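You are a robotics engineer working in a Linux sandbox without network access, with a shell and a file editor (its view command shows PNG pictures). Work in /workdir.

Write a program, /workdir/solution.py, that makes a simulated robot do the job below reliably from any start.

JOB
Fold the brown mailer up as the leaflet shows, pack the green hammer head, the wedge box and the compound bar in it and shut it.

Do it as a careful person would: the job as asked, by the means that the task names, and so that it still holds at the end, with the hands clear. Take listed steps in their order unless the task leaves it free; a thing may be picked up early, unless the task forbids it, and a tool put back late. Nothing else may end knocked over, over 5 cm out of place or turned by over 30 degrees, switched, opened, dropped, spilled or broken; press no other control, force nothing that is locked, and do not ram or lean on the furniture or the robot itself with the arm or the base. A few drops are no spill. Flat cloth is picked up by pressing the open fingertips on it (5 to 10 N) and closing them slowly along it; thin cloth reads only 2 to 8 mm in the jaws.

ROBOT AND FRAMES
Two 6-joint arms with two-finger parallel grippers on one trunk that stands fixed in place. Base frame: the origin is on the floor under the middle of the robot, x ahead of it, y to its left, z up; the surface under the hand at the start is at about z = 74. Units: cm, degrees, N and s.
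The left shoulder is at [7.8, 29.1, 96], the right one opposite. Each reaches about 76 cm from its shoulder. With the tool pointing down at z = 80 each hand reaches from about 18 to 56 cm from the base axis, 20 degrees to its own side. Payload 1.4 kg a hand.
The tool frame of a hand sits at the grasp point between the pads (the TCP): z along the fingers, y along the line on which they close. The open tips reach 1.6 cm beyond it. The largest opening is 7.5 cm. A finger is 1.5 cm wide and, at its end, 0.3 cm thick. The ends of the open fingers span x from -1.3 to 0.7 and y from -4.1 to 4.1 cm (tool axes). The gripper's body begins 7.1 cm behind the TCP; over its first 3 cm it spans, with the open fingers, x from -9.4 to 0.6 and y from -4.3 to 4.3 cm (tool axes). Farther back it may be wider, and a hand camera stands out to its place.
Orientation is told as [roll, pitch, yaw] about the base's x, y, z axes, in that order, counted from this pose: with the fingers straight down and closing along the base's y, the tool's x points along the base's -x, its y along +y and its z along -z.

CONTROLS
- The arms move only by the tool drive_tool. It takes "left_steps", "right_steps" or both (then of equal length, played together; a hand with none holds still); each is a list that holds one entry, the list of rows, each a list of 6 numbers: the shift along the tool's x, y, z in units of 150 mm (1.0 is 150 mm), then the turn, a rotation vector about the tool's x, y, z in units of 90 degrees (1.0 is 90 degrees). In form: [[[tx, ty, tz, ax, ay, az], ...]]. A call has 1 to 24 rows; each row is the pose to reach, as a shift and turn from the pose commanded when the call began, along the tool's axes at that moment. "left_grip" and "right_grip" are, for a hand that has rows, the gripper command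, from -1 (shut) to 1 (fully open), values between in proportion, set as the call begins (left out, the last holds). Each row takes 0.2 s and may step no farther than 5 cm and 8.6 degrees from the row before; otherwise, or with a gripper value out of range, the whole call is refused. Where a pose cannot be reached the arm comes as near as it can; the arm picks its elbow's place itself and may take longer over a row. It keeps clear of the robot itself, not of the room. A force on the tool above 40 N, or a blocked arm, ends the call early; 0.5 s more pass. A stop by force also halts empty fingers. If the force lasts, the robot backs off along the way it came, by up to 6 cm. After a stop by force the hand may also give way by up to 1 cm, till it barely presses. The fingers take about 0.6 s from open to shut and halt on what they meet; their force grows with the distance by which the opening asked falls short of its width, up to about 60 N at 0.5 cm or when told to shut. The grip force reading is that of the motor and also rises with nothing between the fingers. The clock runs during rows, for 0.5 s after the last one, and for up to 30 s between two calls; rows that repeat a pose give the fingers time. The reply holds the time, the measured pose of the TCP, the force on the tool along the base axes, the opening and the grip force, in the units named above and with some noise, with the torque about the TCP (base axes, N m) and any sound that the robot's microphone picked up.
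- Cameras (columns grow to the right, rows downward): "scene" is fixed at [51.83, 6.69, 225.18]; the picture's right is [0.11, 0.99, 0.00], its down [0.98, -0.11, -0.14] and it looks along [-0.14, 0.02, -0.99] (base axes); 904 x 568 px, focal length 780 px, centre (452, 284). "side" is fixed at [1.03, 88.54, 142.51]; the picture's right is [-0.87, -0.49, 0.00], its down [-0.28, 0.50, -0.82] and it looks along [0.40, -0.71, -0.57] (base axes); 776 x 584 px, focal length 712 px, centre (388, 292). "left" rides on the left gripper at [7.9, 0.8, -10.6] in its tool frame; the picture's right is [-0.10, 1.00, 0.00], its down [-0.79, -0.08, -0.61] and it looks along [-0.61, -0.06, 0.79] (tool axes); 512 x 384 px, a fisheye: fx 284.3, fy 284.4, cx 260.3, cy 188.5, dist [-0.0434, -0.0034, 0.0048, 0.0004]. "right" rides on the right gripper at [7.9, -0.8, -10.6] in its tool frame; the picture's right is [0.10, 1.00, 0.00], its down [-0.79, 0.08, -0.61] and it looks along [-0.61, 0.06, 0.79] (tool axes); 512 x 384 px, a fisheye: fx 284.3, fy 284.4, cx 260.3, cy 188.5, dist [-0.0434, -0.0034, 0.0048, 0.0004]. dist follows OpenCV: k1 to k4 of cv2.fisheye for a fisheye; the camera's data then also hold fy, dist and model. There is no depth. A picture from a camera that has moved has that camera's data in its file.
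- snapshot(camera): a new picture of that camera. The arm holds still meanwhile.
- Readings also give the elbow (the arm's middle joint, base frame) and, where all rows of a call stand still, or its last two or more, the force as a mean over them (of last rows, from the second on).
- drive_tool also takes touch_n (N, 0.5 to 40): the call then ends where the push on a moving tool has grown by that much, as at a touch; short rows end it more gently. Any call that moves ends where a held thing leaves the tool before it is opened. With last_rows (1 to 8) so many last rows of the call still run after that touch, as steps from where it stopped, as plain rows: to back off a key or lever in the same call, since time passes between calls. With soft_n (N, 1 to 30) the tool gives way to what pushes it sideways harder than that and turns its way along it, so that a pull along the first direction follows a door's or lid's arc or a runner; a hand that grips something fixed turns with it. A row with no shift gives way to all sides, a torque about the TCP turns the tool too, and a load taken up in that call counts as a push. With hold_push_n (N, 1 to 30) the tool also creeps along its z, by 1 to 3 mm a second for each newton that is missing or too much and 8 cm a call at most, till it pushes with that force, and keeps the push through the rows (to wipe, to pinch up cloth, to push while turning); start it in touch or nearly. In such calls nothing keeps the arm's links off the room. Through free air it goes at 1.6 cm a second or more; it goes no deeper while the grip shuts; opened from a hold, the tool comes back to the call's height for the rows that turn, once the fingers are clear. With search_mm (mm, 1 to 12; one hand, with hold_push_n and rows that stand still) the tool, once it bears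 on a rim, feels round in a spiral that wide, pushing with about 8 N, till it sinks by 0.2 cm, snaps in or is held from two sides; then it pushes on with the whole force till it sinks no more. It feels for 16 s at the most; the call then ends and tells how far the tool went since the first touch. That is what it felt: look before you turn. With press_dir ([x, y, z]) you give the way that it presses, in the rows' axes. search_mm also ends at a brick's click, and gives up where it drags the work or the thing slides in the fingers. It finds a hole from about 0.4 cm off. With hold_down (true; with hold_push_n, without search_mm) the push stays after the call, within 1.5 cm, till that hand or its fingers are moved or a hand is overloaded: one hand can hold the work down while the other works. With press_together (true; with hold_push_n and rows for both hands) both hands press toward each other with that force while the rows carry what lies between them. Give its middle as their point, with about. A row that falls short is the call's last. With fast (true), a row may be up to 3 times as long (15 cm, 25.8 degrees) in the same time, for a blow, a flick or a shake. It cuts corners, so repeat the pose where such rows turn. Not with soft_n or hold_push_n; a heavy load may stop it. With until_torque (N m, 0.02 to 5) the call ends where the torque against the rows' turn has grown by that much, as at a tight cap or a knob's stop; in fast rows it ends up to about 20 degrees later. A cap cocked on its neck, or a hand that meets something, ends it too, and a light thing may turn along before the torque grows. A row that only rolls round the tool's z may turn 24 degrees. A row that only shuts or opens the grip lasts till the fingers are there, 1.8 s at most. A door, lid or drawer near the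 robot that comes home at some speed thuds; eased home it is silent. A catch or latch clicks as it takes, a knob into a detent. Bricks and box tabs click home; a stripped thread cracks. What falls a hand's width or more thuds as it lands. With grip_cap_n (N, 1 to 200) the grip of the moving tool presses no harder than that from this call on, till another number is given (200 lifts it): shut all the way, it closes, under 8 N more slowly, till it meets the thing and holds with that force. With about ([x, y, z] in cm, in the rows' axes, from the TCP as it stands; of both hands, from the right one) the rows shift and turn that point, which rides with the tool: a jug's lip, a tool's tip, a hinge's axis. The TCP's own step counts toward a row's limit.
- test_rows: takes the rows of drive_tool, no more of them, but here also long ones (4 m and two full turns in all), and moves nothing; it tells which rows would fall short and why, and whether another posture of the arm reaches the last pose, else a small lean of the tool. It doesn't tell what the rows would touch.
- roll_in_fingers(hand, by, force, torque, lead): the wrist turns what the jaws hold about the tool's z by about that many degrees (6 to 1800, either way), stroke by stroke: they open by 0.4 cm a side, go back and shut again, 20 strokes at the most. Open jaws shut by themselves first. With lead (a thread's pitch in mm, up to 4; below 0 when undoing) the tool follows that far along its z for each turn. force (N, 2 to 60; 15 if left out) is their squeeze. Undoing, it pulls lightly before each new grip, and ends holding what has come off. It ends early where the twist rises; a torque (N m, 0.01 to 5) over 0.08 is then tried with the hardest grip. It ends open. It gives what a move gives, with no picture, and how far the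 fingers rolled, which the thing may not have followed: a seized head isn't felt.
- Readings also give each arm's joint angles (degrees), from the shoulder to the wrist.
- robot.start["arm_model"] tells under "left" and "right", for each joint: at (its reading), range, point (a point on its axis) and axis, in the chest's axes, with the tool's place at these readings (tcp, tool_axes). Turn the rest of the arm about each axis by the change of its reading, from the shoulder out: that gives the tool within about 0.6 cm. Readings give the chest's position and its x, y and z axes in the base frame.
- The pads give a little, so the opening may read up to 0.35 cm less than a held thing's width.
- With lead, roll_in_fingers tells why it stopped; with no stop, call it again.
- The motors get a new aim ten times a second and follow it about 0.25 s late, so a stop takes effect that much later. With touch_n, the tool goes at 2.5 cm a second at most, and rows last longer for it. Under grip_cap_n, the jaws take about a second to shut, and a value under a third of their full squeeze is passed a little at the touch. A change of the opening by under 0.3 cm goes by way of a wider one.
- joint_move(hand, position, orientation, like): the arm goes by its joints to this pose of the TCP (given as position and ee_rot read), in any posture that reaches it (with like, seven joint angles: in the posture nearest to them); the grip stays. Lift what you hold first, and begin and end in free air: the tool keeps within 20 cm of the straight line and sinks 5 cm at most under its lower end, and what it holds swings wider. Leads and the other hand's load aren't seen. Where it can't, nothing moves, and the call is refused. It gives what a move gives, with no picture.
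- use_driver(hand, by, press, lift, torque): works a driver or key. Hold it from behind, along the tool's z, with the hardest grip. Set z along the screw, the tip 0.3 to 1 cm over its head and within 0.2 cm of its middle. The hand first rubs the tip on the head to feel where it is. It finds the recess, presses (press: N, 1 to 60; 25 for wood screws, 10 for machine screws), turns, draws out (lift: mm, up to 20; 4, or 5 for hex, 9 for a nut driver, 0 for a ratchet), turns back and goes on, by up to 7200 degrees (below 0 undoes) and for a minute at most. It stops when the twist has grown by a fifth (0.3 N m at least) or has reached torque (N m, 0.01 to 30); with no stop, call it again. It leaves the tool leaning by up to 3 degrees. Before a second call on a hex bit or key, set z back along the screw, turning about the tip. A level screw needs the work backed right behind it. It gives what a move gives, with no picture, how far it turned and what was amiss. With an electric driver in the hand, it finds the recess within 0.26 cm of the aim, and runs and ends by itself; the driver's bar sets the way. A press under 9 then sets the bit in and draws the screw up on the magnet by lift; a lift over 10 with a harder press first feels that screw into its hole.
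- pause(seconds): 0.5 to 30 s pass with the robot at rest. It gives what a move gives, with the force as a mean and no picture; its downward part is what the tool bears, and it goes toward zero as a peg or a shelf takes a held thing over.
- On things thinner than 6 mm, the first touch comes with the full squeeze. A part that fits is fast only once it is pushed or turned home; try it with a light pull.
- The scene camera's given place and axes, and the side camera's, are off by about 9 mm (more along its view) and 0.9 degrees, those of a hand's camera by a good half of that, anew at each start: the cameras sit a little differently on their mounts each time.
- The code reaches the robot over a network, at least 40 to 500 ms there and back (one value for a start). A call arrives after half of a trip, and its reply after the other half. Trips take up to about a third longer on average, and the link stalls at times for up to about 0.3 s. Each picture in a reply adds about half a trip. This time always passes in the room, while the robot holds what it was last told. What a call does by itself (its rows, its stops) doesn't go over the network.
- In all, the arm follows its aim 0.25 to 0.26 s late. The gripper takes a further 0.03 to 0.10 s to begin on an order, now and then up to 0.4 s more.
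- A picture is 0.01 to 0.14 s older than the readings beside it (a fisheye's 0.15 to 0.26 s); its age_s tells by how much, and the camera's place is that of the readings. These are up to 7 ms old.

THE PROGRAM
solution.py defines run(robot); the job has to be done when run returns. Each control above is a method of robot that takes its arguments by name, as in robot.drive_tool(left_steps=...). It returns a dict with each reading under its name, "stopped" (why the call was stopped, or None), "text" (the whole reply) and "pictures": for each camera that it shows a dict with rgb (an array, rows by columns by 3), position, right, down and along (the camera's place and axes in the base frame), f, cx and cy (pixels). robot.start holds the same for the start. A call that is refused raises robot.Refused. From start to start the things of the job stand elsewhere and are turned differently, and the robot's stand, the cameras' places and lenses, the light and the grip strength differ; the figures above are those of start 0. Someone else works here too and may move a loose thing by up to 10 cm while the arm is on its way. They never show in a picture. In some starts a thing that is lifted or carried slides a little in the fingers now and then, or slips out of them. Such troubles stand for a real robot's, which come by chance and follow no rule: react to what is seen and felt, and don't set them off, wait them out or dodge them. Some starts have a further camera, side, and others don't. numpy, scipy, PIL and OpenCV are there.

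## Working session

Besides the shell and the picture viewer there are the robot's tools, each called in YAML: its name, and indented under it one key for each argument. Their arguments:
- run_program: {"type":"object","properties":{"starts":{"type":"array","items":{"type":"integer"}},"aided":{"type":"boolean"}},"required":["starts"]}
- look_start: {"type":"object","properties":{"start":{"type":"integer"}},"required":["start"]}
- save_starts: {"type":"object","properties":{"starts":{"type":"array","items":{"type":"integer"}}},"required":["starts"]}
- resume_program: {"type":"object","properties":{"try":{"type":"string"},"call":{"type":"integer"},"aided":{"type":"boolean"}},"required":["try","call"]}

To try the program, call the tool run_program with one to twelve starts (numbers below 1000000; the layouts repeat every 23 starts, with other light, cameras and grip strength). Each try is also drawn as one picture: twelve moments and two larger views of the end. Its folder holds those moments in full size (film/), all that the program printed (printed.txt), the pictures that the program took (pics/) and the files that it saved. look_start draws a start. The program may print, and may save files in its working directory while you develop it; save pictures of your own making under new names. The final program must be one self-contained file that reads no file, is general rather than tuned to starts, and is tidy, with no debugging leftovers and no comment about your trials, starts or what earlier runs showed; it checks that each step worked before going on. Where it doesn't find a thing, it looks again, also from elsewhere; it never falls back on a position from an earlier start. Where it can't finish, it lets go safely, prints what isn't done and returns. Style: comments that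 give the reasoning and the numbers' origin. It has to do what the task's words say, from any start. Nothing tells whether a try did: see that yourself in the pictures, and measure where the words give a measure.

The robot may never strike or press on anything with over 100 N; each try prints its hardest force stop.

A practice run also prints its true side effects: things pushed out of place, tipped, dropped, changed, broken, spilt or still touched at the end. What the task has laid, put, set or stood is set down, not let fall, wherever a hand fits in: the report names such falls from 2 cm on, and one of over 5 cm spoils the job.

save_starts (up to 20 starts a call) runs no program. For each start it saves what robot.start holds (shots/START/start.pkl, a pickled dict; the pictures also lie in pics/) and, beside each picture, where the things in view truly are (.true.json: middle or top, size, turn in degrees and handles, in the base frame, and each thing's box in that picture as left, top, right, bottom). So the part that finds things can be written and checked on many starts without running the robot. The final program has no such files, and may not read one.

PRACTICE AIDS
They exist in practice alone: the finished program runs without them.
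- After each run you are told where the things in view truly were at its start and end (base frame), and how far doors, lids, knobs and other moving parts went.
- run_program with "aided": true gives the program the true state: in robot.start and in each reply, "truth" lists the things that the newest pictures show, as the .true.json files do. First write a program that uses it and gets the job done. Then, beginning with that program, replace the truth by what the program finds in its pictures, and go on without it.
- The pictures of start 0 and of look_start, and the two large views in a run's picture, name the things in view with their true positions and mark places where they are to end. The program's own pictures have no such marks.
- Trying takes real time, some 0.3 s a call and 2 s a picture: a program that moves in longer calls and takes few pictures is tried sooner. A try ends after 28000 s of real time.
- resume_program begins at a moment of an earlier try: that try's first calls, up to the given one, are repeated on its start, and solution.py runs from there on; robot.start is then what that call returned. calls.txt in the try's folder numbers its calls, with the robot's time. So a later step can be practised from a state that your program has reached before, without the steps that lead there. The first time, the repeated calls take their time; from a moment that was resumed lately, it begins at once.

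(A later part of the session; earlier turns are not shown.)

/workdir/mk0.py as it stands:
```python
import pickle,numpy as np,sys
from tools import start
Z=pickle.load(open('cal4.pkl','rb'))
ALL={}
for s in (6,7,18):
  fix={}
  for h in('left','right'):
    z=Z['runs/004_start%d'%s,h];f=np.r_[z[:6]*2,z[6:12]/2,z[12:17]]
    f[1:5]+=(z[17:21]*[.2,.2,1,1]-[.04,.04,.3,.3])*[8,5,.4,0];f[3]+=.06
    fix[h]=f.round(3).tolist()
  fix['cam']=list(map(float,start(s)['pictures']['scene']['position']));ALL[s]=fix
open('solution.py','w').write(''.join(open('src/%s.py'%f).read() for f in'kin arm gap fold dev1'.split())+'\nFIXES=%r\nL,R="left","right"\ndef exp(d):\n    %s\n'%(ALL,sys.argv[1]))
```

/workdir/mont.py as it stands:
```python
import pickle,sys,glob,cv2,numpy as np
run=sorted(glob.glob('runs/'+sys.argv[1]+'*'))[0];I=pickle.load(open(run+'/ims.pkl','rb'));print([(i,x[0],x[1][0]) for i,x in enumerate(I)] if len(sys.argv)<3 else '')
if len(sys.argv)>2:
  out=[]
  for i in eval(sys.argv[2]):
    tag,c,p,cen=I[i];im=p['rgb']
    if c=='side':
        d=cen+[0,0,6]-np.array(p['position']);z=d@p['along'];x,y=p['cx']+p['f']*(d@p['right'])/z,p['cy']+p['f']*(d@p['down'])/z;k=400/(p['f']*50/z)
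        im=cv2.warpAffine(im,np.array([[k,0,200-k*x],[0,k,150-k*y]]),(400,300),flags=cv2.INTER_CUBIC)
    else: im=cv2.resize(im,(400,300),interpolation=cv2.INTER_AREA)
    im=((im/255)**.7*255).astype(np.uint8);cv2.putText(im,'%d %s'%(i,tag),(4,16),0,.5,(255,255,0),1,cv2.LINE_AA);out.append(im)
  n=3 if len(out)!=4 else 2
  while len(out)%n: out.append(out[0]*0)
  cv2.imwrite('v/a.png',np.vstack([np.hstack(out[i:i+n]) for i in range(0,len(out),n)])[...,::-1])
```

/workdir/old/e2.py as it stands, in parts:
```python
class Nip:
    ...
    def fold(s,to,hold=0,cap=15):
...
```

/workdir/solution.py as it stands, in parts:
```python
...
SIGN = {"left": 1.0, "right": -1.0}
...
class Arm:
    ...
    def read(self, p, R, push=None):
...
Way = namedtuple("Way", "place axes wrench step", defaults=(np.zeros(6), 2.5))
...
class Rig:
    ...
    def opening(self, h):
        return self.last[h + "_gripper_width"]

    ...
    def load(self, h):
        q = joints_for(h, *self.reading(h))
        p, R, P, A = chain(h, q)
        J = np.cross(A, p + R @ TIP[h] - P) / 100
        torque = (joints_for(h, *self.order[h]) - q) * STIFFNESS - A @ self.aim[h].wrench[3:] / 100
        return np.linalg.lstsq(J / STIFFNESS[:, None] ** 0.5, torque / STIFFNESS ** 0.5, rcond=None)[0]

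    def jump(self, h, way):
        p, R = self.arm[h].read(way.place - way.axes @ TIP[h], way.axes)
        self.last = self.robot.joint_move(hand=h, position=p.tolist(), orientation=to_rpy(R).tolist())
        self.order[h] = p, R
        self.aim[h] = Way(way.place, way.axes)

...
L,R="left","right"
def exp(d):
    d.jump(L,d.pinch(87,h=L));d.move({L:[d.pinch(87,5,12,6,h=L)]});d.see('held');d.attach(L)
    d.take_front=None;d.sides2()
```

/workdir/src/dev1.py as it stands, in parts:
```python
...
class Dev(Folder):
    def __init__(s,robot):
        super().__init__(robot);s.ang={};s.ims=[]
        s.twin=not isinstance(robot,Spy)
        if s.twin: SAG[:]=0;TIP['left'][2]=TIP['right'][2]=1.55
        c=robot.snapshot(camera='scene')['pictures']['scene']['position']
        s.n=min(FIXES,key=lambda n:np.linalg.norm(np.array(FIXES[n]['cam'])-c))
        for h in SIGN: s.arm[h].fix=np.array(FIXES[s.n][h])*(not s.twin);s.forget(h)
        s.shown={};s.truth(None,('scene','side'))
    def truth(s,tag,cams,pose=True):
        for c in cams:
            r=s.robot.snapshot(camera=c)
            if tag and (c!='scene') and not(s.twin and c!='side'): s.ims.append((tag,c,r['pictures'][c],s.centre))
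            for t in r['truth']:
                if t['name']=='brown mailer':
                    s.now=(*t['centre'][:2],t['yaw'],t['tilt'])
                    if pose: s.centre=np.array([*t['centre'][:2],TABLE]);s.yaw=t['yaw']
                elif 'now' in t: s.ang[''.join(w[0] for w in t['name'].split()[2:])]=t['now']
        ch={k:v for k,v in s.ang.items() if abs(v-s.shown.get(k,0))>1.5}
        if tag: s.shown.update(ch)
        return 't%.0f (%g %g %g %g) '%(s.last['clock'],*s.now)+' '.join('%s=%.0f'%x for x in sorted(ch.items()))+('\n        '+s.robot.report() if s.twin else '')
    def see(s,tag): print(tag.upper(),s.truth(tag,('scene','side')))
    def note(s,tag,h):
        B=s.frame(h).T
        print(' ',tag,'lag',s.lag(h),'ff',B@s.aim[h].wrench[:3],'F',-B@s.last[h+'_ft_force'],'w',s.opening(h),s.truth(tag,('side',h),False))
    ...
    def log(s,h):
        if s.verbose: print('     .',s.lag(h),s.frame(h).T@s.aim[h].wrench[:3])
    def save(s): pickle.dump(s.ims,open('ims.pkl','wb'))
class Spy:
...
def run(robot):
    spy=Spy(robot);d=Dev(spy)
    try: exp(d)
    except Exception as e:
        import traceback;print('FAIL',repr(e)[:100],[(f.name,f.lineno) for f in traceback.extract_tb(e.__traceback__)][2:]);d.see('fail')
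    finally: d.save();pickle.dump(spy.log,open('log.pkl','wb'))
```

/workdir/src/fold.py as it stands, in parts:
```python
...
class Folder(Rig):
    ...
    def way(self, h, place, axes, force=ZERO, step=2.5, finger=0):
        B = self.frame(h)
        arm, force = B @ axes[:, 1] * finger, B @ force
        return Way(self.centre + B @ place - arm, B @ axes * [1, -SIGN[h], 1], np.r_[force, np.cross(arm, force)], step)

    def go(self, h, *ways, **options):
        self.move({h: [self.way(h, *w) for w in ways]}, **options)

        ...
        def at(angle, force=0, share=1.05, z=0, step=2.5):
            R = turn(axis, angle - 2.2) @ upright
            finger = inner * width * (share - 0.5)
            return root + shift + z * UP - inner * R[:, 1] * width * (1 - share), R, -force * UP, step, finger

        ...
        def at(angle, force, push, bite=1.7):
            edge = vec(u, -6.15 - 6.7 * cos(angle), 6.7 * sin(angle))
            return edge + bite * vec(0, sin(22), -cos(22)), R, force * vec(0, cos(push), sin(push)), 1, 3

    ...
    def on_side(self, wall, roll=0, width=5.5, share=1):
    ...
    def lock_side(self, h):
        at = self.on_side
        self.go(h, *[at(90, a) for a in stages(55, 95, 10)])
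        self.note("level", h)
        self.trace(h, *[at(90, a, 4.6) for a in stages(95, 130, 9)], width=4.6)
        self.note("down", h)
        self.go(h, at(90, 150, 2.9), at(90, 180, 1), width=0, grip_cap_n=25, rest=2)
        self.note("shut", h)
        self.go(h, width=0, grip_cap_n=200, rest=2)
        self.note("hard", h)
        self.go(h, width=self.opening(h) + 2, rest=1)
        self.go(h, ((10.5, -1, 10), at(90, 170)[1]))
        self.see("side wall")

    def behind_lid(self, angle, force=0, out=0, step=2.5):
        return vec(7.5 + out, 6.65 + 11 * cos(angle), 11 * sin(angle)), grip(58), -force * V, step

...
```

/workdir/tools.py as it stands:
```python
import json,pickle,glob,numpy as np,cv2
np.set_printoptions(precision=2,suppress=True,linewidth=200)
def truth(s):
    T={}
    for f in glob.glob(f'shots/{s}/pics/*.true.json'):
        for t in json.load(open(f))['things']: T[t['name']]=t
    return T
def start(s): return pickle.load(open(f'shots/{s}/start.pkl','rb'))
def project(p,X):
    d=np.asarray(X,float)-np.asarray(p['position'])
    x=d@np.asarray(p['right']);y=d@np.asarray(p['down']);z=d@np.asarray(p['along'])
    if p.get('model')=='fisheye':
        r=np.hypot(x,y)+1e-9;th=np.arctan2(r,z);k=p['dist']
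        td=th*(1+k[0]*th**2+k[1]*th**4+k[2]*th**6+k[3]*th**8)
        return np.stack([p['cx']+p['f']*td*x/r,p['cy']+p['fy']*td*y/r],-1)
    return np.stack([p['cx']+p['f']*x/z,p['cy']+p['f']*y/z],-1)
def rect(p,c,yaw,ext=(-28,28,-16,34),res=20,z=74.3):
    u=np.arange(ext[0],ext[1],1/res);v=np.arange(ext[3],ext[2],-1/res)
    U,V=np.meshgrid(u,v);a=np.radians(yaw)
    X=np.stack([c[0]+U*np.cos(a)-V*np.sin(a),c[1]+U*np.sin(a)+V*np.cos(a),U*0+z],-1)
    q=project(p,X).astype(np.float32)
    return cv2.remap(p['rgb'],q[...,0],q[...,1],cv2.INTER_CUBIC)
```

View /workdir/v/a.png

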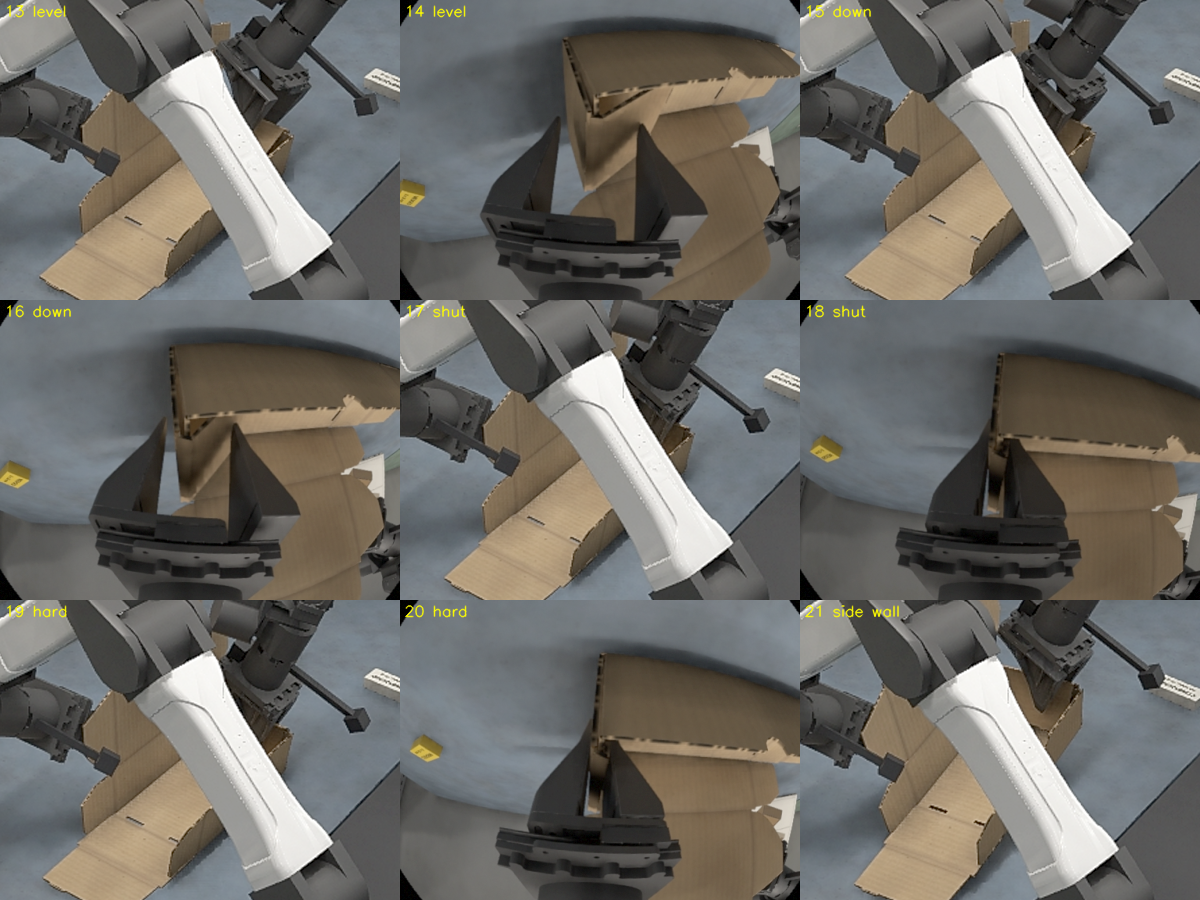

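```bash
cd /workdir; sed -n '175,240p' runs/033_start18/calls.txt | cut -c1-110
```

```text
175 219.9 s snapshot
176 220.3 s snapshot
177 223.3 s drive_tool
178 223.5 s snapshot
179 224.0 s snapshot
180 224.4 s snapshot
181 225.6 s joint_move
182 226.8 s drive_tool
183 227.1 s snapshot
184 227.6 s snapshot
185 229.2 s joint_move
186 230.6 s drive_tool
187 233.3 s drive_tool
188 233.6 s snapshot
189 234.0 s snapshot
190 235.3 s drive_tool
191 238.1 s drive_tool
192 240.4 s drive_tool
193 240.8 s snapshot
194 241.2 s snapshot
195 242.3 s drive_tool
196 243.3 s drive_tool
197 244.3 s drive_tool
198 245.3 s drive_tool
199 245.6 s snapshot
200 246.0 s snapshot
201 247.4 s drive_tool
202 247.7 s snapshot
203 248.1 s snapshot
204 250.2 s drive_tool
205 250.5 s snapshot
206 251.0 s snapshot
207 252.6 s joint_move
208 256.4 s drive_tool
209 256.7 s snapshot
210 257.1 s snapshot
211 258.9 s drive_tool
212 259.1 s snapshot
213 259.6 s snapshot
214 260.7 s drive_tool
215 261.8 s drive_tool
216 262.8 s drive_tool
217 263.8 s drive_tool
218 264.1 s snapshot
219 264.6 s snapshot
220 266.7 s drive_tool
221 267.0 s snapshot
222 267.4 s snapshot
223 268.8 s drive_tool
224 269.1 s snapshot
225 269.5 s snapshot
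226 270.8 s drive_tool
227 272.2 s drive_tool
228 272.5 s snapshot
229 273.0 s snapshot
230 276.1 s drive_tool
231 276.4 s snapshot
232 276.8 s snapshot
233 277.3 s snapshot
234 277.7 s snapshot
```

```bash
cd /workdir; cat src/kin.py | head -80; cat src/gap.py; ls runs/033_start18
```

```text
from collections import namedtuple

import cv2
import numpy as np
from numpy.linalg import norm
from scipy.spatial.transform import Rotation

DOWN = np.diag([-1.0, 1.0, -1.0])
SIGN = {"left": 1.0, "right": -1.0}
Q_LOW = np.array([-148.0, -88, 2, -88, 2, -118])
Q_HIGH = np.array([173.0, 118, 175, 88, 178, 118])
Q_HOME = np.array([0.0, 0, 90, 0, 90, 0])


def turn(axis, degrees):
    axis = np.asarray(axis, float)
    x, y, z = axis / np.linalg.norm(axis)
    k = np.array([[0, -z, y], [z, 0, -x], [-y, x, 0]])
    a = np.radians(degrees)
    return np.eye(3) + np.sin(a) * k + (1 - np.cos(a)) * k @ k


def from_rpy(rpy):
    return Rotation.from_euler("xyz", rpy, degrees=True).as_matrix() @ DOWN


def to_rpy(R):
    return Rotation.from_matrix(R @ DOWN).as_euler("xyz", degrees=True)


def chain(hand, q):
    s = SIGN[hand]
    y = 30 * s
    points = np.array([[6, y, 91.9], [8, y, 96], [8, y, 122.4], [32.5, y, 128.4], [39.9, y, 128.4], [43.43, y, 128.4]])
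    axes = np.array([[0, 0, -s], [0, 1, 0], [0, 1, 0], [0, 1, 0], [0, 0, s], [-s, 0, 0]])
    R, t = np.eye(3), np.zeros(3)
    P, A = [], []
    for p, a, d in zip(points, axes, np.asarray(q) - Q_HOME):
        P.append(R @ p + t)
        A.append(R @ a)
        r = turn(a, d)
        t = t + R @ (p - r @ p)
        R = R @ r
    return R @ [56.53, y, 124.0] + t, R @ np.array([[0, 0, 1.0], [0, 1, 0], [-1, 0, 0]]), np.array(P), np.array(A)


def joints_for(hand, p, R):
    s = SIGN[hand]
    w = p - R @ [4.4, 0, 16.63] - [6, 30 * s, 96]
    az = np.degrees(np.arctan2(w[1], w[0]))
    M = turn([0, 0, 1], -az) @ R
    z = M[:, 2]
    swing = np.degrees(np.arcsin(np.clip(z[1], -1, 1)))
    pitch = np.degrees(np.arctan2(-z[2], z[0]))
    N = turn([0, 0, 1], -swing) @ turn([0, 1, 0], -pitch) @ M
    roll = np.degrees(np.arctan2(N[2, 1], N[1, 1]))
    r = np.hypot(w[0], w[1]) - 2 - 7.4 * np.cos(np.radians(pitch))
    h = w[2] + 7.4 * np.sin(np.radians(pitch))
    a, b, d = 26.4, np.hypot(24.5, 6), np.hypot(r, h)
    if d >= a + b or d < 2:
        return None
    q2 = 90 - np.degrees(np.arctan2(h, r) + np.arccos((a * a + d * d - b * b) / (2 * a * d)))
    q3 = 180 - np.degrees(np.arccos((a * a + b * b - d * d) / (2 * a * b)) - np.arctan2(6, 24.5))
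    return np.array([-s * az, q2, q3, pitch - q2 - q3 + 90, 90 + s * swing, -s * roll])


def margin(hand, p, R):
    q = joints_for(hand, p, R)
    if q is None:
        return -99.0
    return min((q - Q_LOW).min(), (Q_HIGH - q).min(), q[2] - 20)

CAP=[(0,[0,1,1.3],[-1,4,-7],.5),(0,[0,-1,1.3],[-1,-4,-7],.5),(0,[0,1,1.3],[-9,4,-5.5],.5),(0,[0,-1,1.3],[-9,-4,-5.5],.5),
(0,[-8.4,2.7,-8.2],[-8.4,-2.7,-8.2],1.7),(0,[-1,2.8,-8.6],[-1,-2.8,-8.6],1.7),(0,[-4.6,0,-10],[-4.6,0,-15],3.1),(0,[9,1,-12],[9,-1,-12],1.6),(0,[0,0,-12],[8,0,-12],.7),
(1,[2,0,-1],[0,0,2],2.9),(2,[5.2,0,4.3],[7.6,0,7.3],3.6),(2,[2.1,0,3.9],[7.4,0,3.5],2.35),(2,[.4,-1.8,.5],[.4,1.8,.5],3.6),(3,[5,0,3.4],[25.2,0,.3],4.06),(4,[0,0,0],[26,0,0],5.2)]
LK=np.array([c[0] for c in CAP]);CX=np.array([[*c[1],*c[2],c[3]] for c in CAP],float)
def caps(h,q):
    p,R,P,A=chain(h,q);s=SIGN[h]
    def fr(a,b,y):
        x=(b-a)/np.linalg.norm(b-a);return np.stack([x,y,np.cross(x,y)],1)
    x5=R[:,2];z5=A[4]*s
    F=[(p,R),(P[4],np.stack([x5,np.cross(z5,x5),z5],1)),(P[3],fr(P[3],P[4],A[3])),(P[2],fr(P[2],P[3],A[3])),(P[1],fr(P[1],P[2],A[3]))]
    o=np.array([F[k][0] for k in LK]);M=np.array([F[k][1] for k in LK])
    return o+np.einsum('kij,kj->ki',M,CX[:,:3]),o+np.einsum('kij,kj->ki',M,CX[:,3:6])
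def segd(a,b,c,d):
    u=b-a;v=d-c;w=a-c;A=(u*u).sum(-1)+1e-9;B=(u*v).sum(-1);C=(v*v).sum(-1)+1e-9;D=(u*w).sum(-1);E=(v*w).sum(-1)
    s=np.clip((B*E-C*D)/(A*C-B*B+1e-9),0,1);t=np.clip((B*s+E)/C,0,1);s=np.clip((B*t-D)/A,0,1)
    return np.linalg.norm(w+s[...,None]*u-t[...,None]*v,axis=-1)
def gaps(Q):
    (a,b),(c,d)=E=[caps(h,Q[h]) for h in SIGN];r=CX[:,6]
    g=segd(a[:,None],b[:,None],c[None],d[None])-r[:,None]-r;hh=np.outer(LK==0,LK==0)
    out={'arm':g[~hh].min(),'hand':g[hh].min()}
    for h,(a,b) in zip(SIGN,E):
        p=(a+np.linspace(0,1,5)[:,None,None]*(b-a))[:,:-2]
        g1=np.hypot(np.maximum(p[...,0]-16,0),np.maximum(p[...,2]-89.2,0));g2=np.hypot(p[...,0]+1,p[...,1])-3
        g3=np.sqrt((p[...,0]-5)**2+(abs(p[...,1])-30)**2+np.maximum(abs(p[...,2]-90)-6,0)**2)-6
        own=(segd(a[:9,None],b[:9,None],a[None,-2:],b[None,-2:])-r[:9,None]-r[-2:]).min()
        out['body'+h[0]]=min((np.minimum(np.minimum(g1,g2),g3)-r[:-2]).min(),own+2)
        out['lim'+h[0]]=min((Q[h]-Q_LOW).min(),(Q_HIGH-Q[h]).min())
    return out
calls.txt
film
film.png
ims.pkl
log.pkl
pics
printed.txt
solution.py
```

```bash
cd /workdir; python3 - <<'E'
import re
s=open('src/dev1.py').read()
s=s.replace("        ch={k:v for","        s.states.append((tag,r.get('clock',s.last['clock']),dict(order={h:[x.tolist() for x in s.order[h]] for h in SIGN},aim={h:[np.asarray(x).tolist() for x in s.aim[h]] for h in SIGN},centre=s.centre.tolist(),yaw=float(s.yaw))))\n        ch={k:v for")
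s=s.replace("s.ang={};s.ims=[]","s.ang={};s.ims=[];s.states=[]")
s=s.replace("    def save(s): pickle.dump(s.ims,open('ims.pkl','wb'))","""    def save(s): pickle.dump(s.ims,open('ims.pkl','wb'));pickle.dump(s.states,open('states.pkl','wb'))
    def restore(s,z):
        for h in SIGN: s.order[h]=tuple(map(np.array,z['order'][h]));s.aim[h]=Way(*map(np.array,z['aim'][h]))
        s.centre=np.array(z['centre']);s.yaw=z['yaw']""")
s=s.replace("    try: exp(d)","    if STATE: d.restore(STATE)\n    try: exp(d)")
open('src/dev1.py','w').write(s)
s=open('mk0.py').read()
s=s.replace("open('solution.py','w')","""import glob
ST=None
if len(sys.argv)>2:
  run=sorted(glob.glob('runs/'+sys.argv[2]+'*'))[0];S=pickle.load(open(run+'/states.pkl','rb'))
  tag,clock,ST=[x for x in S if x[0]==sys.argv[3]][int(sys.argv[4]) if len(sys.argv)>4 else 0]
  print('resume',run[5:],[l.split()[0] for l in open(run+'/calls.txt') if l[0].isdigit() and float(l.split()[1])<=clock+.06][-1],clock)
open('solution.py','w')""").replace("'\\nFIXES=%r\\n","'\\nSTATE=%r\\nFIXES=%r\\n").replace("%(ALL,","%(ST,ALL,")
open('mk0.py','w').write(s)
# rebuild states for 033
import pickle,numpy as np
g={};exec(open('runs/033_start18/solution.py').read(),g)
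L=pickle.load(open('runs/033_start18/log.pkl','rb'));o={}
for n,kw,r in L:
    if n=='joint_move': o[kw['hand']]=(np.array(kw['position']),g['from_rpy'](kw['orientation']))
    if n=='drive_tool':
        for h in o:
            if h+'_steps' in kw:
                x=np.array(kw[h+'_steps'][0][-1]);p,R=o[h];o[h]=(p+R@x[:3]*15,R@g['spin'](x[3:]*90))
        if r['clock']>256.3: break
F=g['Folder'].__new__(g['Folder']);F.centre=np.array([39.5,1.2,74]);F.yaw=-90
aim={'left':F.way('left',*F.behind_lid(86,.6)),'right':F.way('right',*F.on_side(90,55))}
pickle.dump([('propped',r['clock'],dict(order={h:[x.tolist() for x in o[h]] for h in o},aim={h:[np.asarray(x).tolist() for x in aim[h]] for h in o},centre=F.centre.tolist(),yaw=-90.))],open('runs/033_start18/states.pkl','wb'))
s=open('src/fold.py').read()
a=s.index("        self.go(h, width=self.opening(h) + 2, rest=1)");b=s.index("    def behind_lid")
s=s[:a]+'''        self.go(h, at(90, 180, 1, 0), width=7, rest=2)
        self.note("opened", h)
        self.go(h, ((9, -1, 10), at(90, 170)[1]))
        self.see("side wall")

'''+s[b:]
open('src/fold.py','w').write(s)
E
python3 mk0.py "d.go(L,d.behind_lid(89,1,step=.7));d.note('more',L);d.go(L,d.behind_lid(76,step=.7),d.behind_lid(70,out=12),((22,0,14),grip(45)));d.note('off',R)
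    d.take_front(L,81,force=2);d.move({L:[d.pinch(90,5,4,10,h=L)]});d.note('front',L);d.lock_side(R)" 033 propped
```

```text
resume 033_start18 208 256.4
```

resume_program:
  try: "033_start18"
  call: 208
  aided: true

```text
start 18: the program ran to its end; ended at 291 s after 38 calls; force stops 0; side effects: post box front is still touched; picture: runs/034_start18/film.png
truly, at the start (base frame, cm): brown mailer middle [37.3, -3.6, 74.1], turned -98.0 degrees; green hammer head middle [37.7, 41.1, 75.1], turned 177.0 degrees; brown mailer inside top [37.7, -3.7, 74.3], turned -98.0 degrees; wedge box middle [49.4, -35.2, 74.9], turned -61.0 degrees; compound bar middle [31.2, -35.1, 74.9], turned -4.0 degrees; brown mailer left front ear middle [29.7, 10.3, 74.1], turned to -0.0 degrees (shut 90.0, open 0.0); brown mailer left outer wall middle [39.1, 10.0, 74.1], turned to 0.0 degrees (shut 90.0, open 0.0); brown mailer left wall top middle [39.6, 13.6, 74.1], turned to 0.0 degrees (shut 90.0, open 0.0); brown mailer front wall middle [27.9, -2.3, 74.1], turned to 0.0 degrees (shut 90.0, open 0.0); brown mailer left inner wall middle [40.1, 17.2, 74.1], turned to 0.0 degrees (shut 90.0, open 0.0); brown mailer left back ear middle [48.3, 7.8, 74.1], turned to 0.0 degrees (shut 90.0, open 0.0); brown mailer back wall middle [46.7, -4.9, 74.1], turned to -0.0 degrees (shut 90.0, open 0.0); brown mailer right front ear middle [26.3, -15.0, 74.1], turned to -0.0 degrees (shut 90.0, open 0.0); brown mailer right outer wall middle [35.4, -17.2, 74.1], turned to 0.0 degrees (shut 90.0, open 0.0); brown mailer left lid wing middle [57.6, 5.4, 74.1], turned to 0.0 degrees (shut 90.0, open 0.0); brown mailer lid middle [56.0, -6.2, 74.1], turned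 to -0.0 degrees (shut 90.0, open 0.0)
truly, at the end (base frame, cm): brown mailer middle [39.4, 1.3, 74.1], turned -90.0 degrees; green hammer head middle [37.7, 41.1, 75.1], turned 177.0 degrees; brown mailer inside top [39.8, 1.3, 74.3], turned -90.0 degrees; wedge box middle [49.4, -35.2, 74.9], turned -61.0 degrees; compound bar middle [31.2, -35.1, 74.9], turned -4.0 degrees; brown mailer right inner wall middle [39.5, -10.2, 81.7], turned to 41.3 degrees (shut 90.0, open 0.0); brown mailer front wall middle [33.2, 1.2, 77.5], turned to 89.4 degrees (shut 90.0, open 0.0); brown mailer left front ear middle [33.1, 14.0, 77.4], turned to 0.0 degrees (shut 90.0, open 0.0); brown mailer right wall top middle [39.5, -13.1, 79.7], turned to 57.6 degrees (shut 90.0, open 0.0); brown mailer right front ear middle [36.0, -8.9, 77.4], turned to 86.5 degrees (shut 90.0, open 0.0); brown mailer right outer wall middle [39.5, -11.2, 76.8], turned to 51.5 degrees (shut 90.0, open 0.0); brown mailer right back ear middle [43.5, -9.2, 77.8], turned to 79.1 degrees (shut 90.0, open 0.0); brown mailer right lid wing middle [47.8, -10.4, 86.7], turned to -0.1 degrees (shut 90.0, open 0.0); brown mailer left outer wall middle [39.3, 15.0, 74.2], turned to 0.0 degrees (shut 90.0, open 0.0); brown mailer left wall top middle [39.2, 18.6, 74.2], turned to 0.6 degrees (shut 90.0, open 0.0); brown mailer lid middle [47.7, 1.3, 86.7], turned to 0.9 degrees (shut 90.0, open 0.0)
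truly, parts that move: brown mailer left front ear turns from 90 (shut) to 0 (open) degrees: -0 at the start, -0 to -0 on the way, 0 at the end; brown mailer left outer wall turns from 90 (shut) to 0 (open) degrees: 0 at the start, 0 to 2 on the way, 0 at the end; brown mailer left wall top turns from 90 (shut) to 0 (open) degrees: 0 at the start, 0 to 0.6 on the way, 0.6 at the end; brown mailer front wall turns from 90 (shut) to 0 (open) degrees: 0 at the start, 0 to 89.4 on the way, 89.4 at the end; brown mailer left inner wall turns from 90 (shut) to 0 (open) degrees: 0 at the start, 0 to 0.4 on the way, 0.4 at the end; brown mailer left back ear turns from 90 (shut) to 0 (open) degrees: 0 at the start, -1.8 to 0 on the way, -1.8 at the end; brown mailer back wall turns from 90 (shut) to 0 (open) degrees: -0 at the start, -0 to 91 on the way, 84.2 at the end; brown mailer right front ear turns from 90 (shut) to 0 (open) degrees: -0 at the start, -0 to 91.4 on the way, 86.5 at the end
  more lag [-0.1  0.2  0.2] ff [ 0. -1.  0.] F [-1.1  0.8  0.9] w 0.0 t259 (39.3 1.3 -89 0) bw=91 fw=81 lbe=-2 rbe=90 rfe=91 riw=11 row=90 rwt=45
  off lag [-0.4  0.2  0.6] ff [-2.6  0.  -5.4] F [-0.6  0.7 -4. ] w 5.51 t263 (39.3 1.3 -89 0) bw=86
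  front lag [-0.1  0.  -0.1] ff [ 0.  0. -4.] F [-0.7  0.5 -5.5] w 0.21 t272 (39.4 1.3 -90 0) fw=89
  level lag [-0.7  0.4  0.6] ff [-0.7  0.  -6.1] F [-1.2  0.6 -4.8] w 5.51 t274 (39.4 1.3 -90 0) riw=18 rwt=92
  down lag [-0.3  0.7  0.4] ff [ 1.   0.5 -3.6] F [ 1.7 -3.3 -1.6] w 4.61 t279 (39.4 1.3 -90 0) riw=38 rwt=99
  shut lag [0.5 0.4 0.1] ff [-0.  0. -3.] F [-3.3  2.8 -3. ] w 2.15 t282 (39.4 1.2 -90 0) riw=67 rwt=95
  hard lag [0.6 0.5 0.2] ff [-0.  0. -3.] F [-2.6  0.4 -4.8] w 1.88 t285 (39.4 1.3 -90 0) riw=80 rwt=85
  opened lag [ 0.4  0.  -0.1] ff [0. 0. 0.] F [ 2.8 -1.3  1.7] w 6.97 t287 (39.4 1.3 -90 0) riw=59 row=88 rwt=80
SIDE WALL t290 (39.4 1.3 -90 0) rbe=79 rfe=86 riw=41 row=52 rwt=58
```

```bash
cd /workdir; python3 mont.py 034; python3 - <<'E'
import pickle,cv2,numpy as np
I=pickle.load(open('runs/034_start18/ims.pkl','rb'))
o=[cv2.resize(((I[i][2]['rgb']/255)**.6*255).astype('uint8'),None,fx=1.3,fy=1.3) for i in (5,13,15,9)]
cv2.imwrite('v/a.png',np.vstack([np.hstack(o[:2]),np.hstack(o[2:])])[...,::-1])
E
grep -n "tab\|slot\|click" twin.py
```

```text
[(0, 'more', 's'), (1, 'more', 'l'), (2, 'off', 's'), (3, 'off', 'r'), (4, 'front', 's'), (5, 'front', 'l'), (6, 'level', 's'), (7, 'level', 'r'), (8, 'down', 's'), (9, 'down', 'r'), (10, 'shut', 's'), (11, 'shut', 'r'), (12, 'hard', 's'), (13, 'hard', 'r'), (14, 'opened', 's'), (15, 'opened', 'r'), (16, 'side wall', 's')]
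53:        if 'inner' in n: j+='<site name="%s tab" pos="%f 0 0"/>'%(n.split()[0],.243*np.sign(o[0]))
54:        if not ax: j+='<site name="right slot" pos=".0964 0 .001"/><site name="left slot" pos="-.0964 0 .001"/>'
72:    eq+=['<connect site1="%s tab" site2="%s slot" active="false" solref=".02 1"/>'%(n,n) for n in('right','left')]
74:    return mujoco.MjModel.from_xml_string('<mujoco><option timestep=".001" integrator="implicitfast" cone="elliptic" impratio="10" noslip_iterations="2"/><default><geom solref=".004 1" solimp=".97 .995 .001"/></default><asset>%s</asset><worldbody><geom name="table" type="plane" pos="0 0 .74" size="2 2 .1" friction="%f" rgba=".5 .6 .7 1"/>%s</worldbody><actuator>%s</actuator><equality>%s</equality></mujoco>'%(''.join(A),par['mut'],W,''.join(act),''.join(eq)))
100:                p=d.body('floor').xmat.reshape(3,3).T@(d.site(nm+' tab').xpos-d.site(nm+' slot').xpos)
106:                    if a[1]==' ' or 'table' not in(a,b): mujoco.mj_contactForce(m,d,j,f);k=short(a).rstrip('+-')+':'+short(b);s.cur[k]=s.cur.get(k,0)+f[0];s.touch[k]=max(s.touch.get(k,0),s.cur[k])
```

View /workdir/v/a.png

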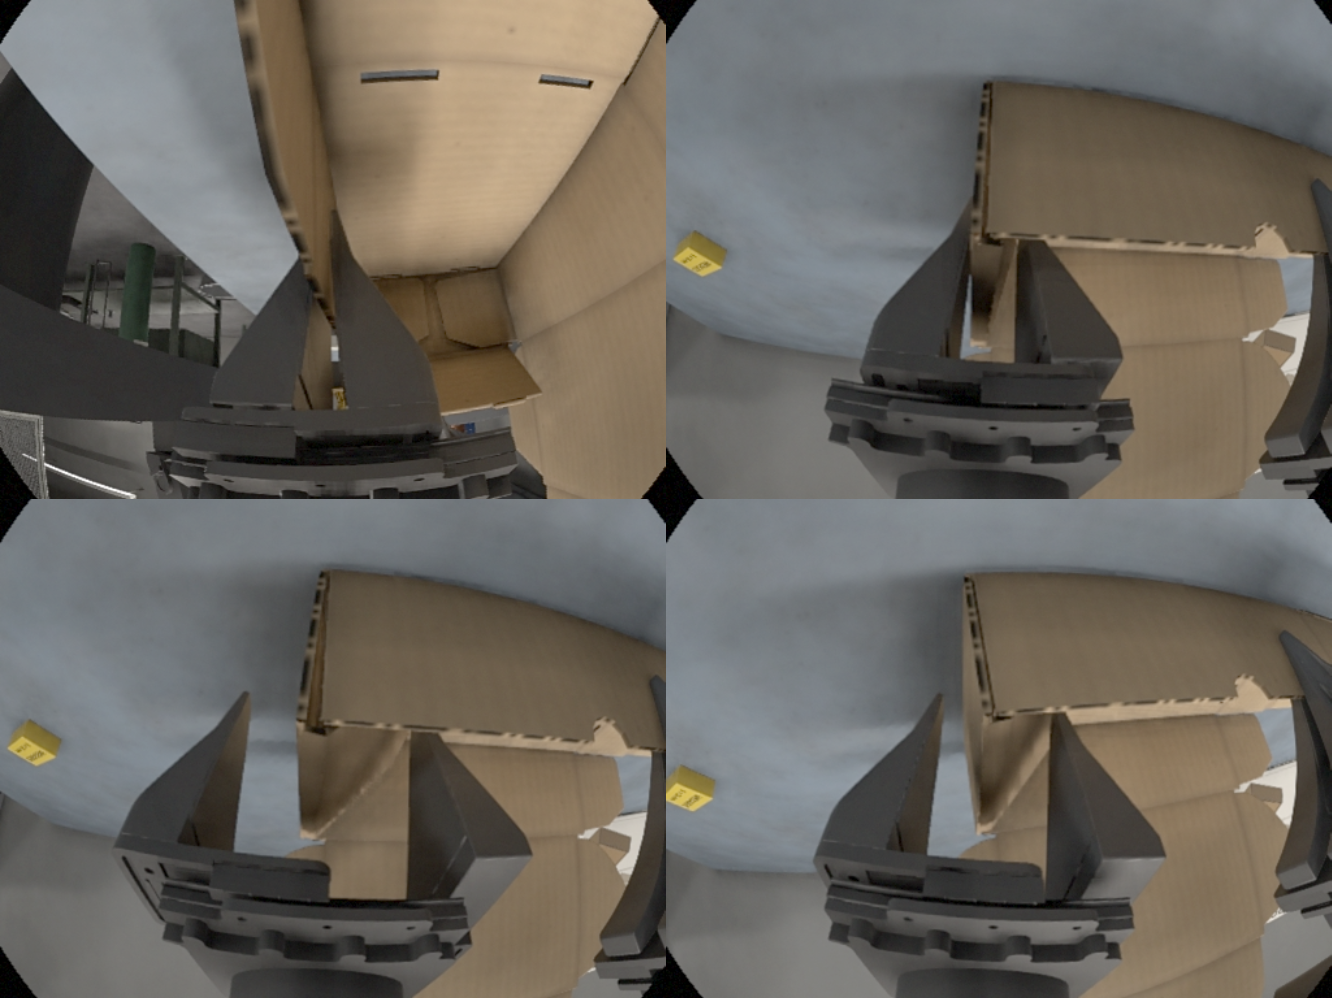

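```bash
cd /workdir; python3 mk0.py "h=R;at=d.on_side;G=lambda s:grip(s)@turn(V,-25)
    d.go(h,at(90,145,3.3),width=3.3,rest=1);d.note('a',h)
    d.go(h,((8.8,-1,1.7),G(0),-8*UP,.5));d.note('deep',h)
    d.go(h,((9.4,-1,1.5),G(0),-2*UP,.5),((10,-1,1.5),G(2),ZERO,.3),width=0,grip_cap_n=25,rest=2);d.note('shut',h)
    d.go(h,width=0,grip_cap_n=200,rest=2);d.note('hard',h)
    d.go(h,((9.7,-1,1.5),G(0)),width=2.2,rest=2);d.note('eased',h)" 034 down
```

```text
resume 034_start18 232 279.2
```

resume_program:
  try: "034_start18"
  call: 232
  aided: true

```text
start 18: the program ran to its end; ended at 293 s after 18 calls; force stops 0; side effects: post box front is still touched; picture: runs/035_start18/film.png
truly, at the start (base frame, cm): brown mailer middle [37.3, -3.6, 74.1], turned -98.0 degrees; green hammer head middle [37.7, 41.1, 75.1], turned 177.0 degrees; brown mailer inside top [37.7, -3.7, 74.3], turned -98.0 degrees; wedge box middle [49.4, -35.2, 74.9], turned -61.0 degrees; compound bar middle [31.2, -35.1, 74.9], turned -4.0 degrees; brown mailer left front ear middle [29.7, 10.3, 74.1], turned to -0.0 degrees (shut 90.0, open 0.0); brown mailer left outer wall middle [39.1, 10.0, 74.1], turned to 0.0 degrees (shut 90.0, open 0.0); brown mailer left wall top middle [39.6, 13.6, 74.1], turned to 0.0 degrees (shut 90.0, open 0.0); brown mailer front wall middle [27.9, -2.3, 74.1], turned to 0.0 degrees (shut 90.0, open 0.0); brown mailer left inner wall middle [40.1, 17.2, 74.1], turned to 0.0 degrees (shut 90.0, open 0.0); brown mailer left back ear middle [48.3, 7.8, 74.1], turned to 0.0 degrees (shut 90.0, open 0.0); brown mailer back wall middle [46.7, -4.9, 74.1], turned to -0.0 degrees (shut 90.0, open 0.0); brown mailer right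 front ear middle [26.3, -15.0, 74.1], turned to -0.0 degrees (shut 90.0, open 0.0); brown mailer right outer wall middle [35.4, -17.2, 74.1], turned to 0.0 degrees (shut 90.0, open 0.0); brown mailer left lid wing middle [57.6, 5.4, 74.1], turned to 0.0 degrees (shut 90.0, open 0.0); brown mailer lid middle [56.0, -6.2, 74.1], turned to -0.0 degrees (shut 90.0, open 0.0)
truly, at the end (base frame, cm): brown mailer middle [39.5, 1.1, 74.2], turned -90.0 degrees; green hammer head middle [37.7, 41.1, 75.1], turned 177.0 degrees; brown mailer inside top [39.9, 1.1, 74.4], turned -90.0 degrees; wedge box middle [49.4, -35.2, 74.9], turned -61.0 degrees; compound bar middle [31.2, -35.1, 74.9], turned -4.0 degrees; brown mailer right front ear middle [36.1, -8.9, 77.5], turned to 89.6 degrees (shut 90.0, open 0.0); brown mailer right outer wall middle [39.6, -9.2, 77.6], turned to 89.9 degrees (shut 90.0, open 0.0); brown mailer right inner wall middle [39.6, -8.5, 77.9], turned to 109.2 degrees (shut 90.0, open 0.0); brown mailer right wall top middle [39.6, -8.9, 81.1], turned to 69.5 degrees (shut 90.0, open 0.0); brown mailer right back ear middle [43.3, -8.9, 77.8], turned to 89.6 degrees (shut 90.0, open 0.0); brown mailer front wall middle [33.3, 1.0, 77.5], turned to 89.2 degrees (shut 90.0, open 0.0); brown mailer left front ear middle [33.2, 13.8, 77.4], turned to 0.0 degrees (shut 90.0, open 0.0); brown mailer left outer wall middle [39.4, 14.8, 74.2], turned to 0.4 degrees (shut 90.0, open 0.0); brown mailer back wall middle [46.0, 1.1, 77.5], turned to 83.4 degrees (shut 90.0, open 0.0); brown mailer left wall top middle [39.4, 18.5, 74.2], turned to 0.6 degrees (shut 90.0, open 0.0); brown mailer right lid wing middle [47.1, -10.5, 86.9], turned to -0.1 degrees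 (shut 90.0, open 0.0)
truly, parts that move: brown mailer left front ear turns from 90 (shut) to 0 (open) degrees: -0 at the start, -0 to -0 on the way, 0 at the end; brown mailer left outer wall turns from 90 (shut) to 0 (open) degrees: 0 at the start, 0 to 0.4 on the way, 0.4 at the end; brown mailer left wall top turns from 90 (shut) to 0 (open) degrees: 0 at the start, 0 to 0.6 on the way, 0.6 at the end; brown mailer front wall turns from 90 (shut) to 0 (open) degrees: 0 at the start, 0 to 89.4 on the way, 89.2 at the end; brown mailer left inner wall turns from 90 (shut) to 0 (open) degrees: 0 at the start, 0 to 0.4 on the way, 0.4 at the end; brown mailer left back ear turns from 90 (shut) to 0 (open) degrees: 0 at the start, -1.8 to 0 on the way, -1.7 at the end; brown mailer back wall turns from 90 (shut) to 0 (open) degrees: -0 at the start, -0 to 91 on the way, 83.4 at the end; brown mailer right front ear turns from 90 (shut) to 0 (open) degrees: -0 at the start, -0 to 91.4 on the way, 89.6 at the end
  a lag [-0.3  0.7  0.7] ff [ 0.4  0.  -6.1] F [ 0.2 -0.7 -2.9] w 3.31 t282 (39.4 1.2 -90 0) bw=86 fw=89 rbe=90 rfe=90 riw=54 row=90 rwt=99
  deep lag [-0.   1.3  1.2] ff [ 0.  0. -8.] F [ 0.6 -1.1 -2.6] w 3.3 t284 (39.4 1.2 -90 0) lbe=-2 riw=62
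  shut lag [0.  1.  0.7] ff [0. 0. 0.] F [ 2.  -2.   3.7] w 0.94 t288 (39.5 1.1 -89 0) bw=84 riw=110 rwt=70
  hard lag [-0.1  1.   0.7] ff [0. 0. 0.] F [ 1.2 -0.   1.6] w 0.88 t290 (39.5 1.1 -90 0) 
  eased lag [-0.1  0.2  0.1] ff [0. 0. 0.] F [0.4 0.7 0. ] w 2.19 t292 (39.5 1.1 -90 0)
```

```bash
cd /workdir; python3 - <<'E'
import pickle
L=pickle.load(open('runs/035_start18/log.pkl','rb'))
for n,kw,r in L:
    if n=='drive_tool': print([k for k in r if not k.startswith(('left_','right_','chest'))],[l for l in r['text'].split('\n') if not l.startswith(('left_','right_','chest'))])
print([t for t in L[-2][2]['truth'] if 'right' in t['name'] and ('inner' in t['name'] or 'top' in t['name'])])
E
python3 mk0.py "h=R;G=lambda s:grip(s)@turn(V,-25)
    d.note('view',L);d.go(h,((9.3,-1,2),G(0)),width=5,rest=1);d.go(h,((9.3,-1,10),G(0)));d.see('free')
    d.go(h,((9.9,-1,9),G(0)),((9.9,-1,7.3),G(0),ZERO,.5),((9.9,-1,7),G(0),-15*UP),width=0);d.note('press',h);d.go(h,((9.9,-1,7.3),G(0)),((14,-1,12),grip(30)));d.note('view',L)
    d.prop(h);d.go(h,d.behind_lid(90,1,step=.7));d.note('more',L);d.go(h,d.behind_lid(76,step=.7),d.behind_lid(70,out=12),((22,0,14),grip(45)));d.note('off',L)" 035 eased
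```

```text
['stopped', 'text', 'clock', "right joints allow a turn about the tool's z of", 'truth'] ['clock: 281.8', "right joints allow a turn about the tool's z of: [80.0, -160.0]"]
['stopped', 'text', 'clock', "right joints allow a turn about the tool's z of", 'truth'] ['clock: 284.3', "right joints allow a turn about the tool's z of: [80.0, -70.0]"]
['stopped', 'text', 'clock', "right joints allow a turn about the tool's z of", 'truth'] ['clock: 287.6', "right joints allow a turn about the tool's z of: [80.0, -160.0]"]
['stopped', 'text', 'clock', "right joints allow a turn about the tool's z of", 'truth'] ['clock: 289.8', "right joints allow a turn about the tool's z of: [80.0, -160.0]"]
['stopped', 'text', 'clock', "right joints allow a turn about the tool's z of", 'truth'] ['clock: 292.0', "right joints allow a turn about the tool's z of: [80.0, -110.0]"]
[{'name': 'brown mailer right inner wall', 'centre': [39.6, -8.5, 77.9], 'handles': [[39.6, -8.5, 75.4]], 'moves': 'turns', 'axis': [-1.0, -0.01, 0.0], 'pivot': [39.6, -8.6, 81.2], 'now': 109.2, 'shut_open': [90.0, 0.0]}, {'name': 'brown mailer right wall top', 'centre': [39.6, -8.9, 81.1], 'moves': 'turns', 'axis': [-1.0, -0.01, 0.0], 'pivot': [39.6, -9.2, 81.0], 'now': 69.5, 'shut_open': [90.0, 0.0]}]
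resume 035_start18 248 292.0
```

resume_program:
  try: "035_start18"
  call: 248
  aided: true

```text
start 18: the program ran to its end; ended at 317 s after 25 calls; force stops 0; side effects: post box front is still touched; picture: runs/036_start18/film.png
truly, at the start (base frame, cm): brown mailer middle [37.3, -3.6, 74.1], turned -98.0 degrees; green hammer head middle [37.7, 41.1, 75.1], turned 177.0 degrees; brown mailer inside top [37.7, -3.7, 74.3], turned -98.0 degrees; wedge box middle [49.4, -35.2, 74.9], turned -61.0 degrees; compound bar middle [31.2, -35.1, 74.9], turned -4.0 degrees; brown mailer left front ear middle [29.7, 10.3, 74.1], turned to -0.0 degrees (shut 90.0, open 0.0); brown mailer left outer wall middle [39.1, 10.0, 74.1], turned to 0.0 degrees (shut 90.0, open 0.0); brown mailer left wall top middle [39.6, 13.6, 74.1], turned to 0.0 degrees (shut 90.0, open 0.0); brown mailer front wall middle [27.9, -2.3, 74.1], turned to 0.0 degrees (shut 90.0, open 0.0); brown mailer left inner wall middle [40.1, 17.2, 74.1], turned to 0.0 degrees (shut 90.0, open 0.0); brown mailer left back ear middle [48.3, 7.8, 74.1], turned to 0.0 degrees (shut 90.0, open 0.0); brown mailer back wall middle [46.7, -4.9, 74.1], turned to -0.0 degrees (shut 90.0, open 0.0); brown mailer right front ear middle [26.3, -15.0, 74.1], turned to -0.0 degrees (shut 90.0, open 0.0); brown mailer right outer wall middle [35.4, -17.2, 74.1], turned to 0.0 degrees (shut 90.0, open 0.0); brown mailer left lid wing middle [57.6, 5.4, 74.1], turned to 0.0 degrees (shut 90.0, open 0.0); brown mailer lid middle [56.0, -6.2, 74.1], turned to -0.0 degrees (shut 90.0, open 0.0)
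truly, at the end (base frame, cm): brown mailer middle [39.4, 1.1, 74.1], turned -90.0 degrees; green hammer head middle [37.7, 41.1, 75.1], turned 177.0 degrees; brown mailer inside top [39.8, 1.1, 74.3], turned -90.0 degrees; wedge box middle [49.4, -35.2, 74.9], turned -61.0 degrees; compound bar middle [31.2, -35.1, 74.9], turned -4.0 degrees; brown mailer front wall middle [33.2, 1.1, 77.5], turned to 89.4 degrees (shut 90.0, open 0.0); brown mailer left front ear middle [33.2, 13.8, 77.4], turned to 0.0 degrees (shut 90.0, open 0.0); brown mailer left outer wall middle [39.4, 14.8, 74.2], turned to 0.3 degrees (shut 90.0, open 0.0); brown mailer right lid wing middle [45.2, -10.6, 86.9], turned to 1.5 degrees (shut 90.0, open 0.0); brown mailer back wall middle [45.5, 1.1, 77.5], turned to 91.0 degrees (shut 90.0, open 0.0); brown mailer left wall top middle [39.4, 18.5, 74.2], turned to 0.6 degrees (shut 90.0, open 0.0); brown mailer left back ear middle [45.6, 13.9, 77.4], turned to -1.7 degrees (shut 90.0, open 0.0); brown mailer right wall top middle [39.4, -8.9, 81.0], turned to 69.6 degrees (shut 90.0, open 0.0); brown mailer left lid wing middle [45.1, 12.8, 86.9], turned to 1.3 degrees (shut 90.0, open 0.0); brown mailer lid middle [45.2, 1.1, 86.8], turned to 1.4 degrees (shut 90.0, open 0.0); brown mailer right inner wall middle [39.4, -8.5, 77.8], turned to 108.3 degrees (shut 90.0, open 0.0)
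truly, parts that move: brown mailer left front ear turns from 90 (shut) to 0 (open) degrees: -0 at the start, -0 to -0 on the way, 0 at the end; brown mailer left outer wall turns from 90 (shut) to 0 (open) degrees: 0 at the start, 0 to 0.4 on the way, 0.3 at the end; brown mailer left wall top turns from 90 (shut) to 0 (open) degrees: 0 at the start, 0 to 0.6 on the way, 0.6 at the end; brown mailer front wall turns from 90 (shut) to 0 (open) degrees: 0 at the start, 0 to 89.8 on the way, 89.4 at the end; brown mailer left inner wall turns from 90 (shut) to 0 (open) degrees: 0 at the start, 0 to 0.4 on the way, 0.4 at the end; brown mailer left back ear turns from 90 (shut) to 0 (open) degrees: 0 at the start, -1.7 to 0 on the way, -1.7 at the end; brown mailer back wall turns from 90 (shut) to 0 (open) degrees: -0 at the start, -0 to 91.1 on the way, 91 at the end; brown mailer right front ear turns from 90 (shut) to 0 (open) degrees: -0 at the start, -0 to 89.7 on the way, 89.6 at the end
  view lag [ 0.   0.  -0.1] ff [ 0.  0. -4.] F [ 0.6  0.2 -3.2] w 0.21 t292 (39.5 1.1 -90 0) bw=83 fw=89 rbe=90 rfe=90 riw=109 row=90 rwt=70
FREE t297 (39.5 1.1 -90 0) 
  press lag [ 0.2  0.3 -0.3] ff [  0.   0. -15.] F [ -0.2  -0.7 -18.6] w 0.0 t300 (39.4 1.1 -90 0) 
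  view lag [-0.   0.  -0.1] ff [ 0.  0. -4.] F [-1.2  1.  -4.4] w 0.21 t304 (39.4 1.1 -90 0) 
  propped lag [-0.1  0.1  0.2] ff [ 0.  -0.6  0. ] F [-0.4 -4.2 -0.2] w 0.0 t310 (39.4 1.1 -90 0) bw=88 l=2
  more lag [-0.1 -0.1 -0.1] ff [ 0.  0. -4.] F [-0.   1.3 -4.2] w 0.21 t312 (39.4 1.1 -90 0) bw=91
  off lag [-0.1 -0.1 -0.1] ff [ 0.  0. -4.] F [-1.4  0.9 -6.3] w 0.21 t316 (39.4 1.1 -90 0) lbe=-2
```

```bash
cd /workdir; python3 mont.py 036; python3 - <<'E'
import pickle,cv2,numpy as np
I=pickle.load(open('runs/036_start18/ims.pkl','rb'));J=pickle.load(open('runs/034_start18/ims.pkl','rb'))
o=[cv2.resize(((x[2]['rgb'][180:300,270:430]/255)**.6*255).astype('uint8'),None,fx=4,fy=4,interpolation=cv2.INTER_CUBIC) for x in (J[5],I[1],I[6],I[-1])]
cv2.imwrite('v/a.png',np.vstack([np.hstack(o[:2]),np.hstack(o[2:])])[...,::-1])
E
```

```text
[(0, 'view', 's'), (1, 'view', 'l'), (2, 'free', 's'), (3, 'press', 's'), (4, 'press', 'r'), (5, 'view', 's'), (6, 'view', 'l'), (7, 'propped', 's'), (8, 'propped', 'r'), (9, 'more', 's'), (10, 'more', 'l'), (11, 'off', 's'), (12, 'off', 'l')]
```

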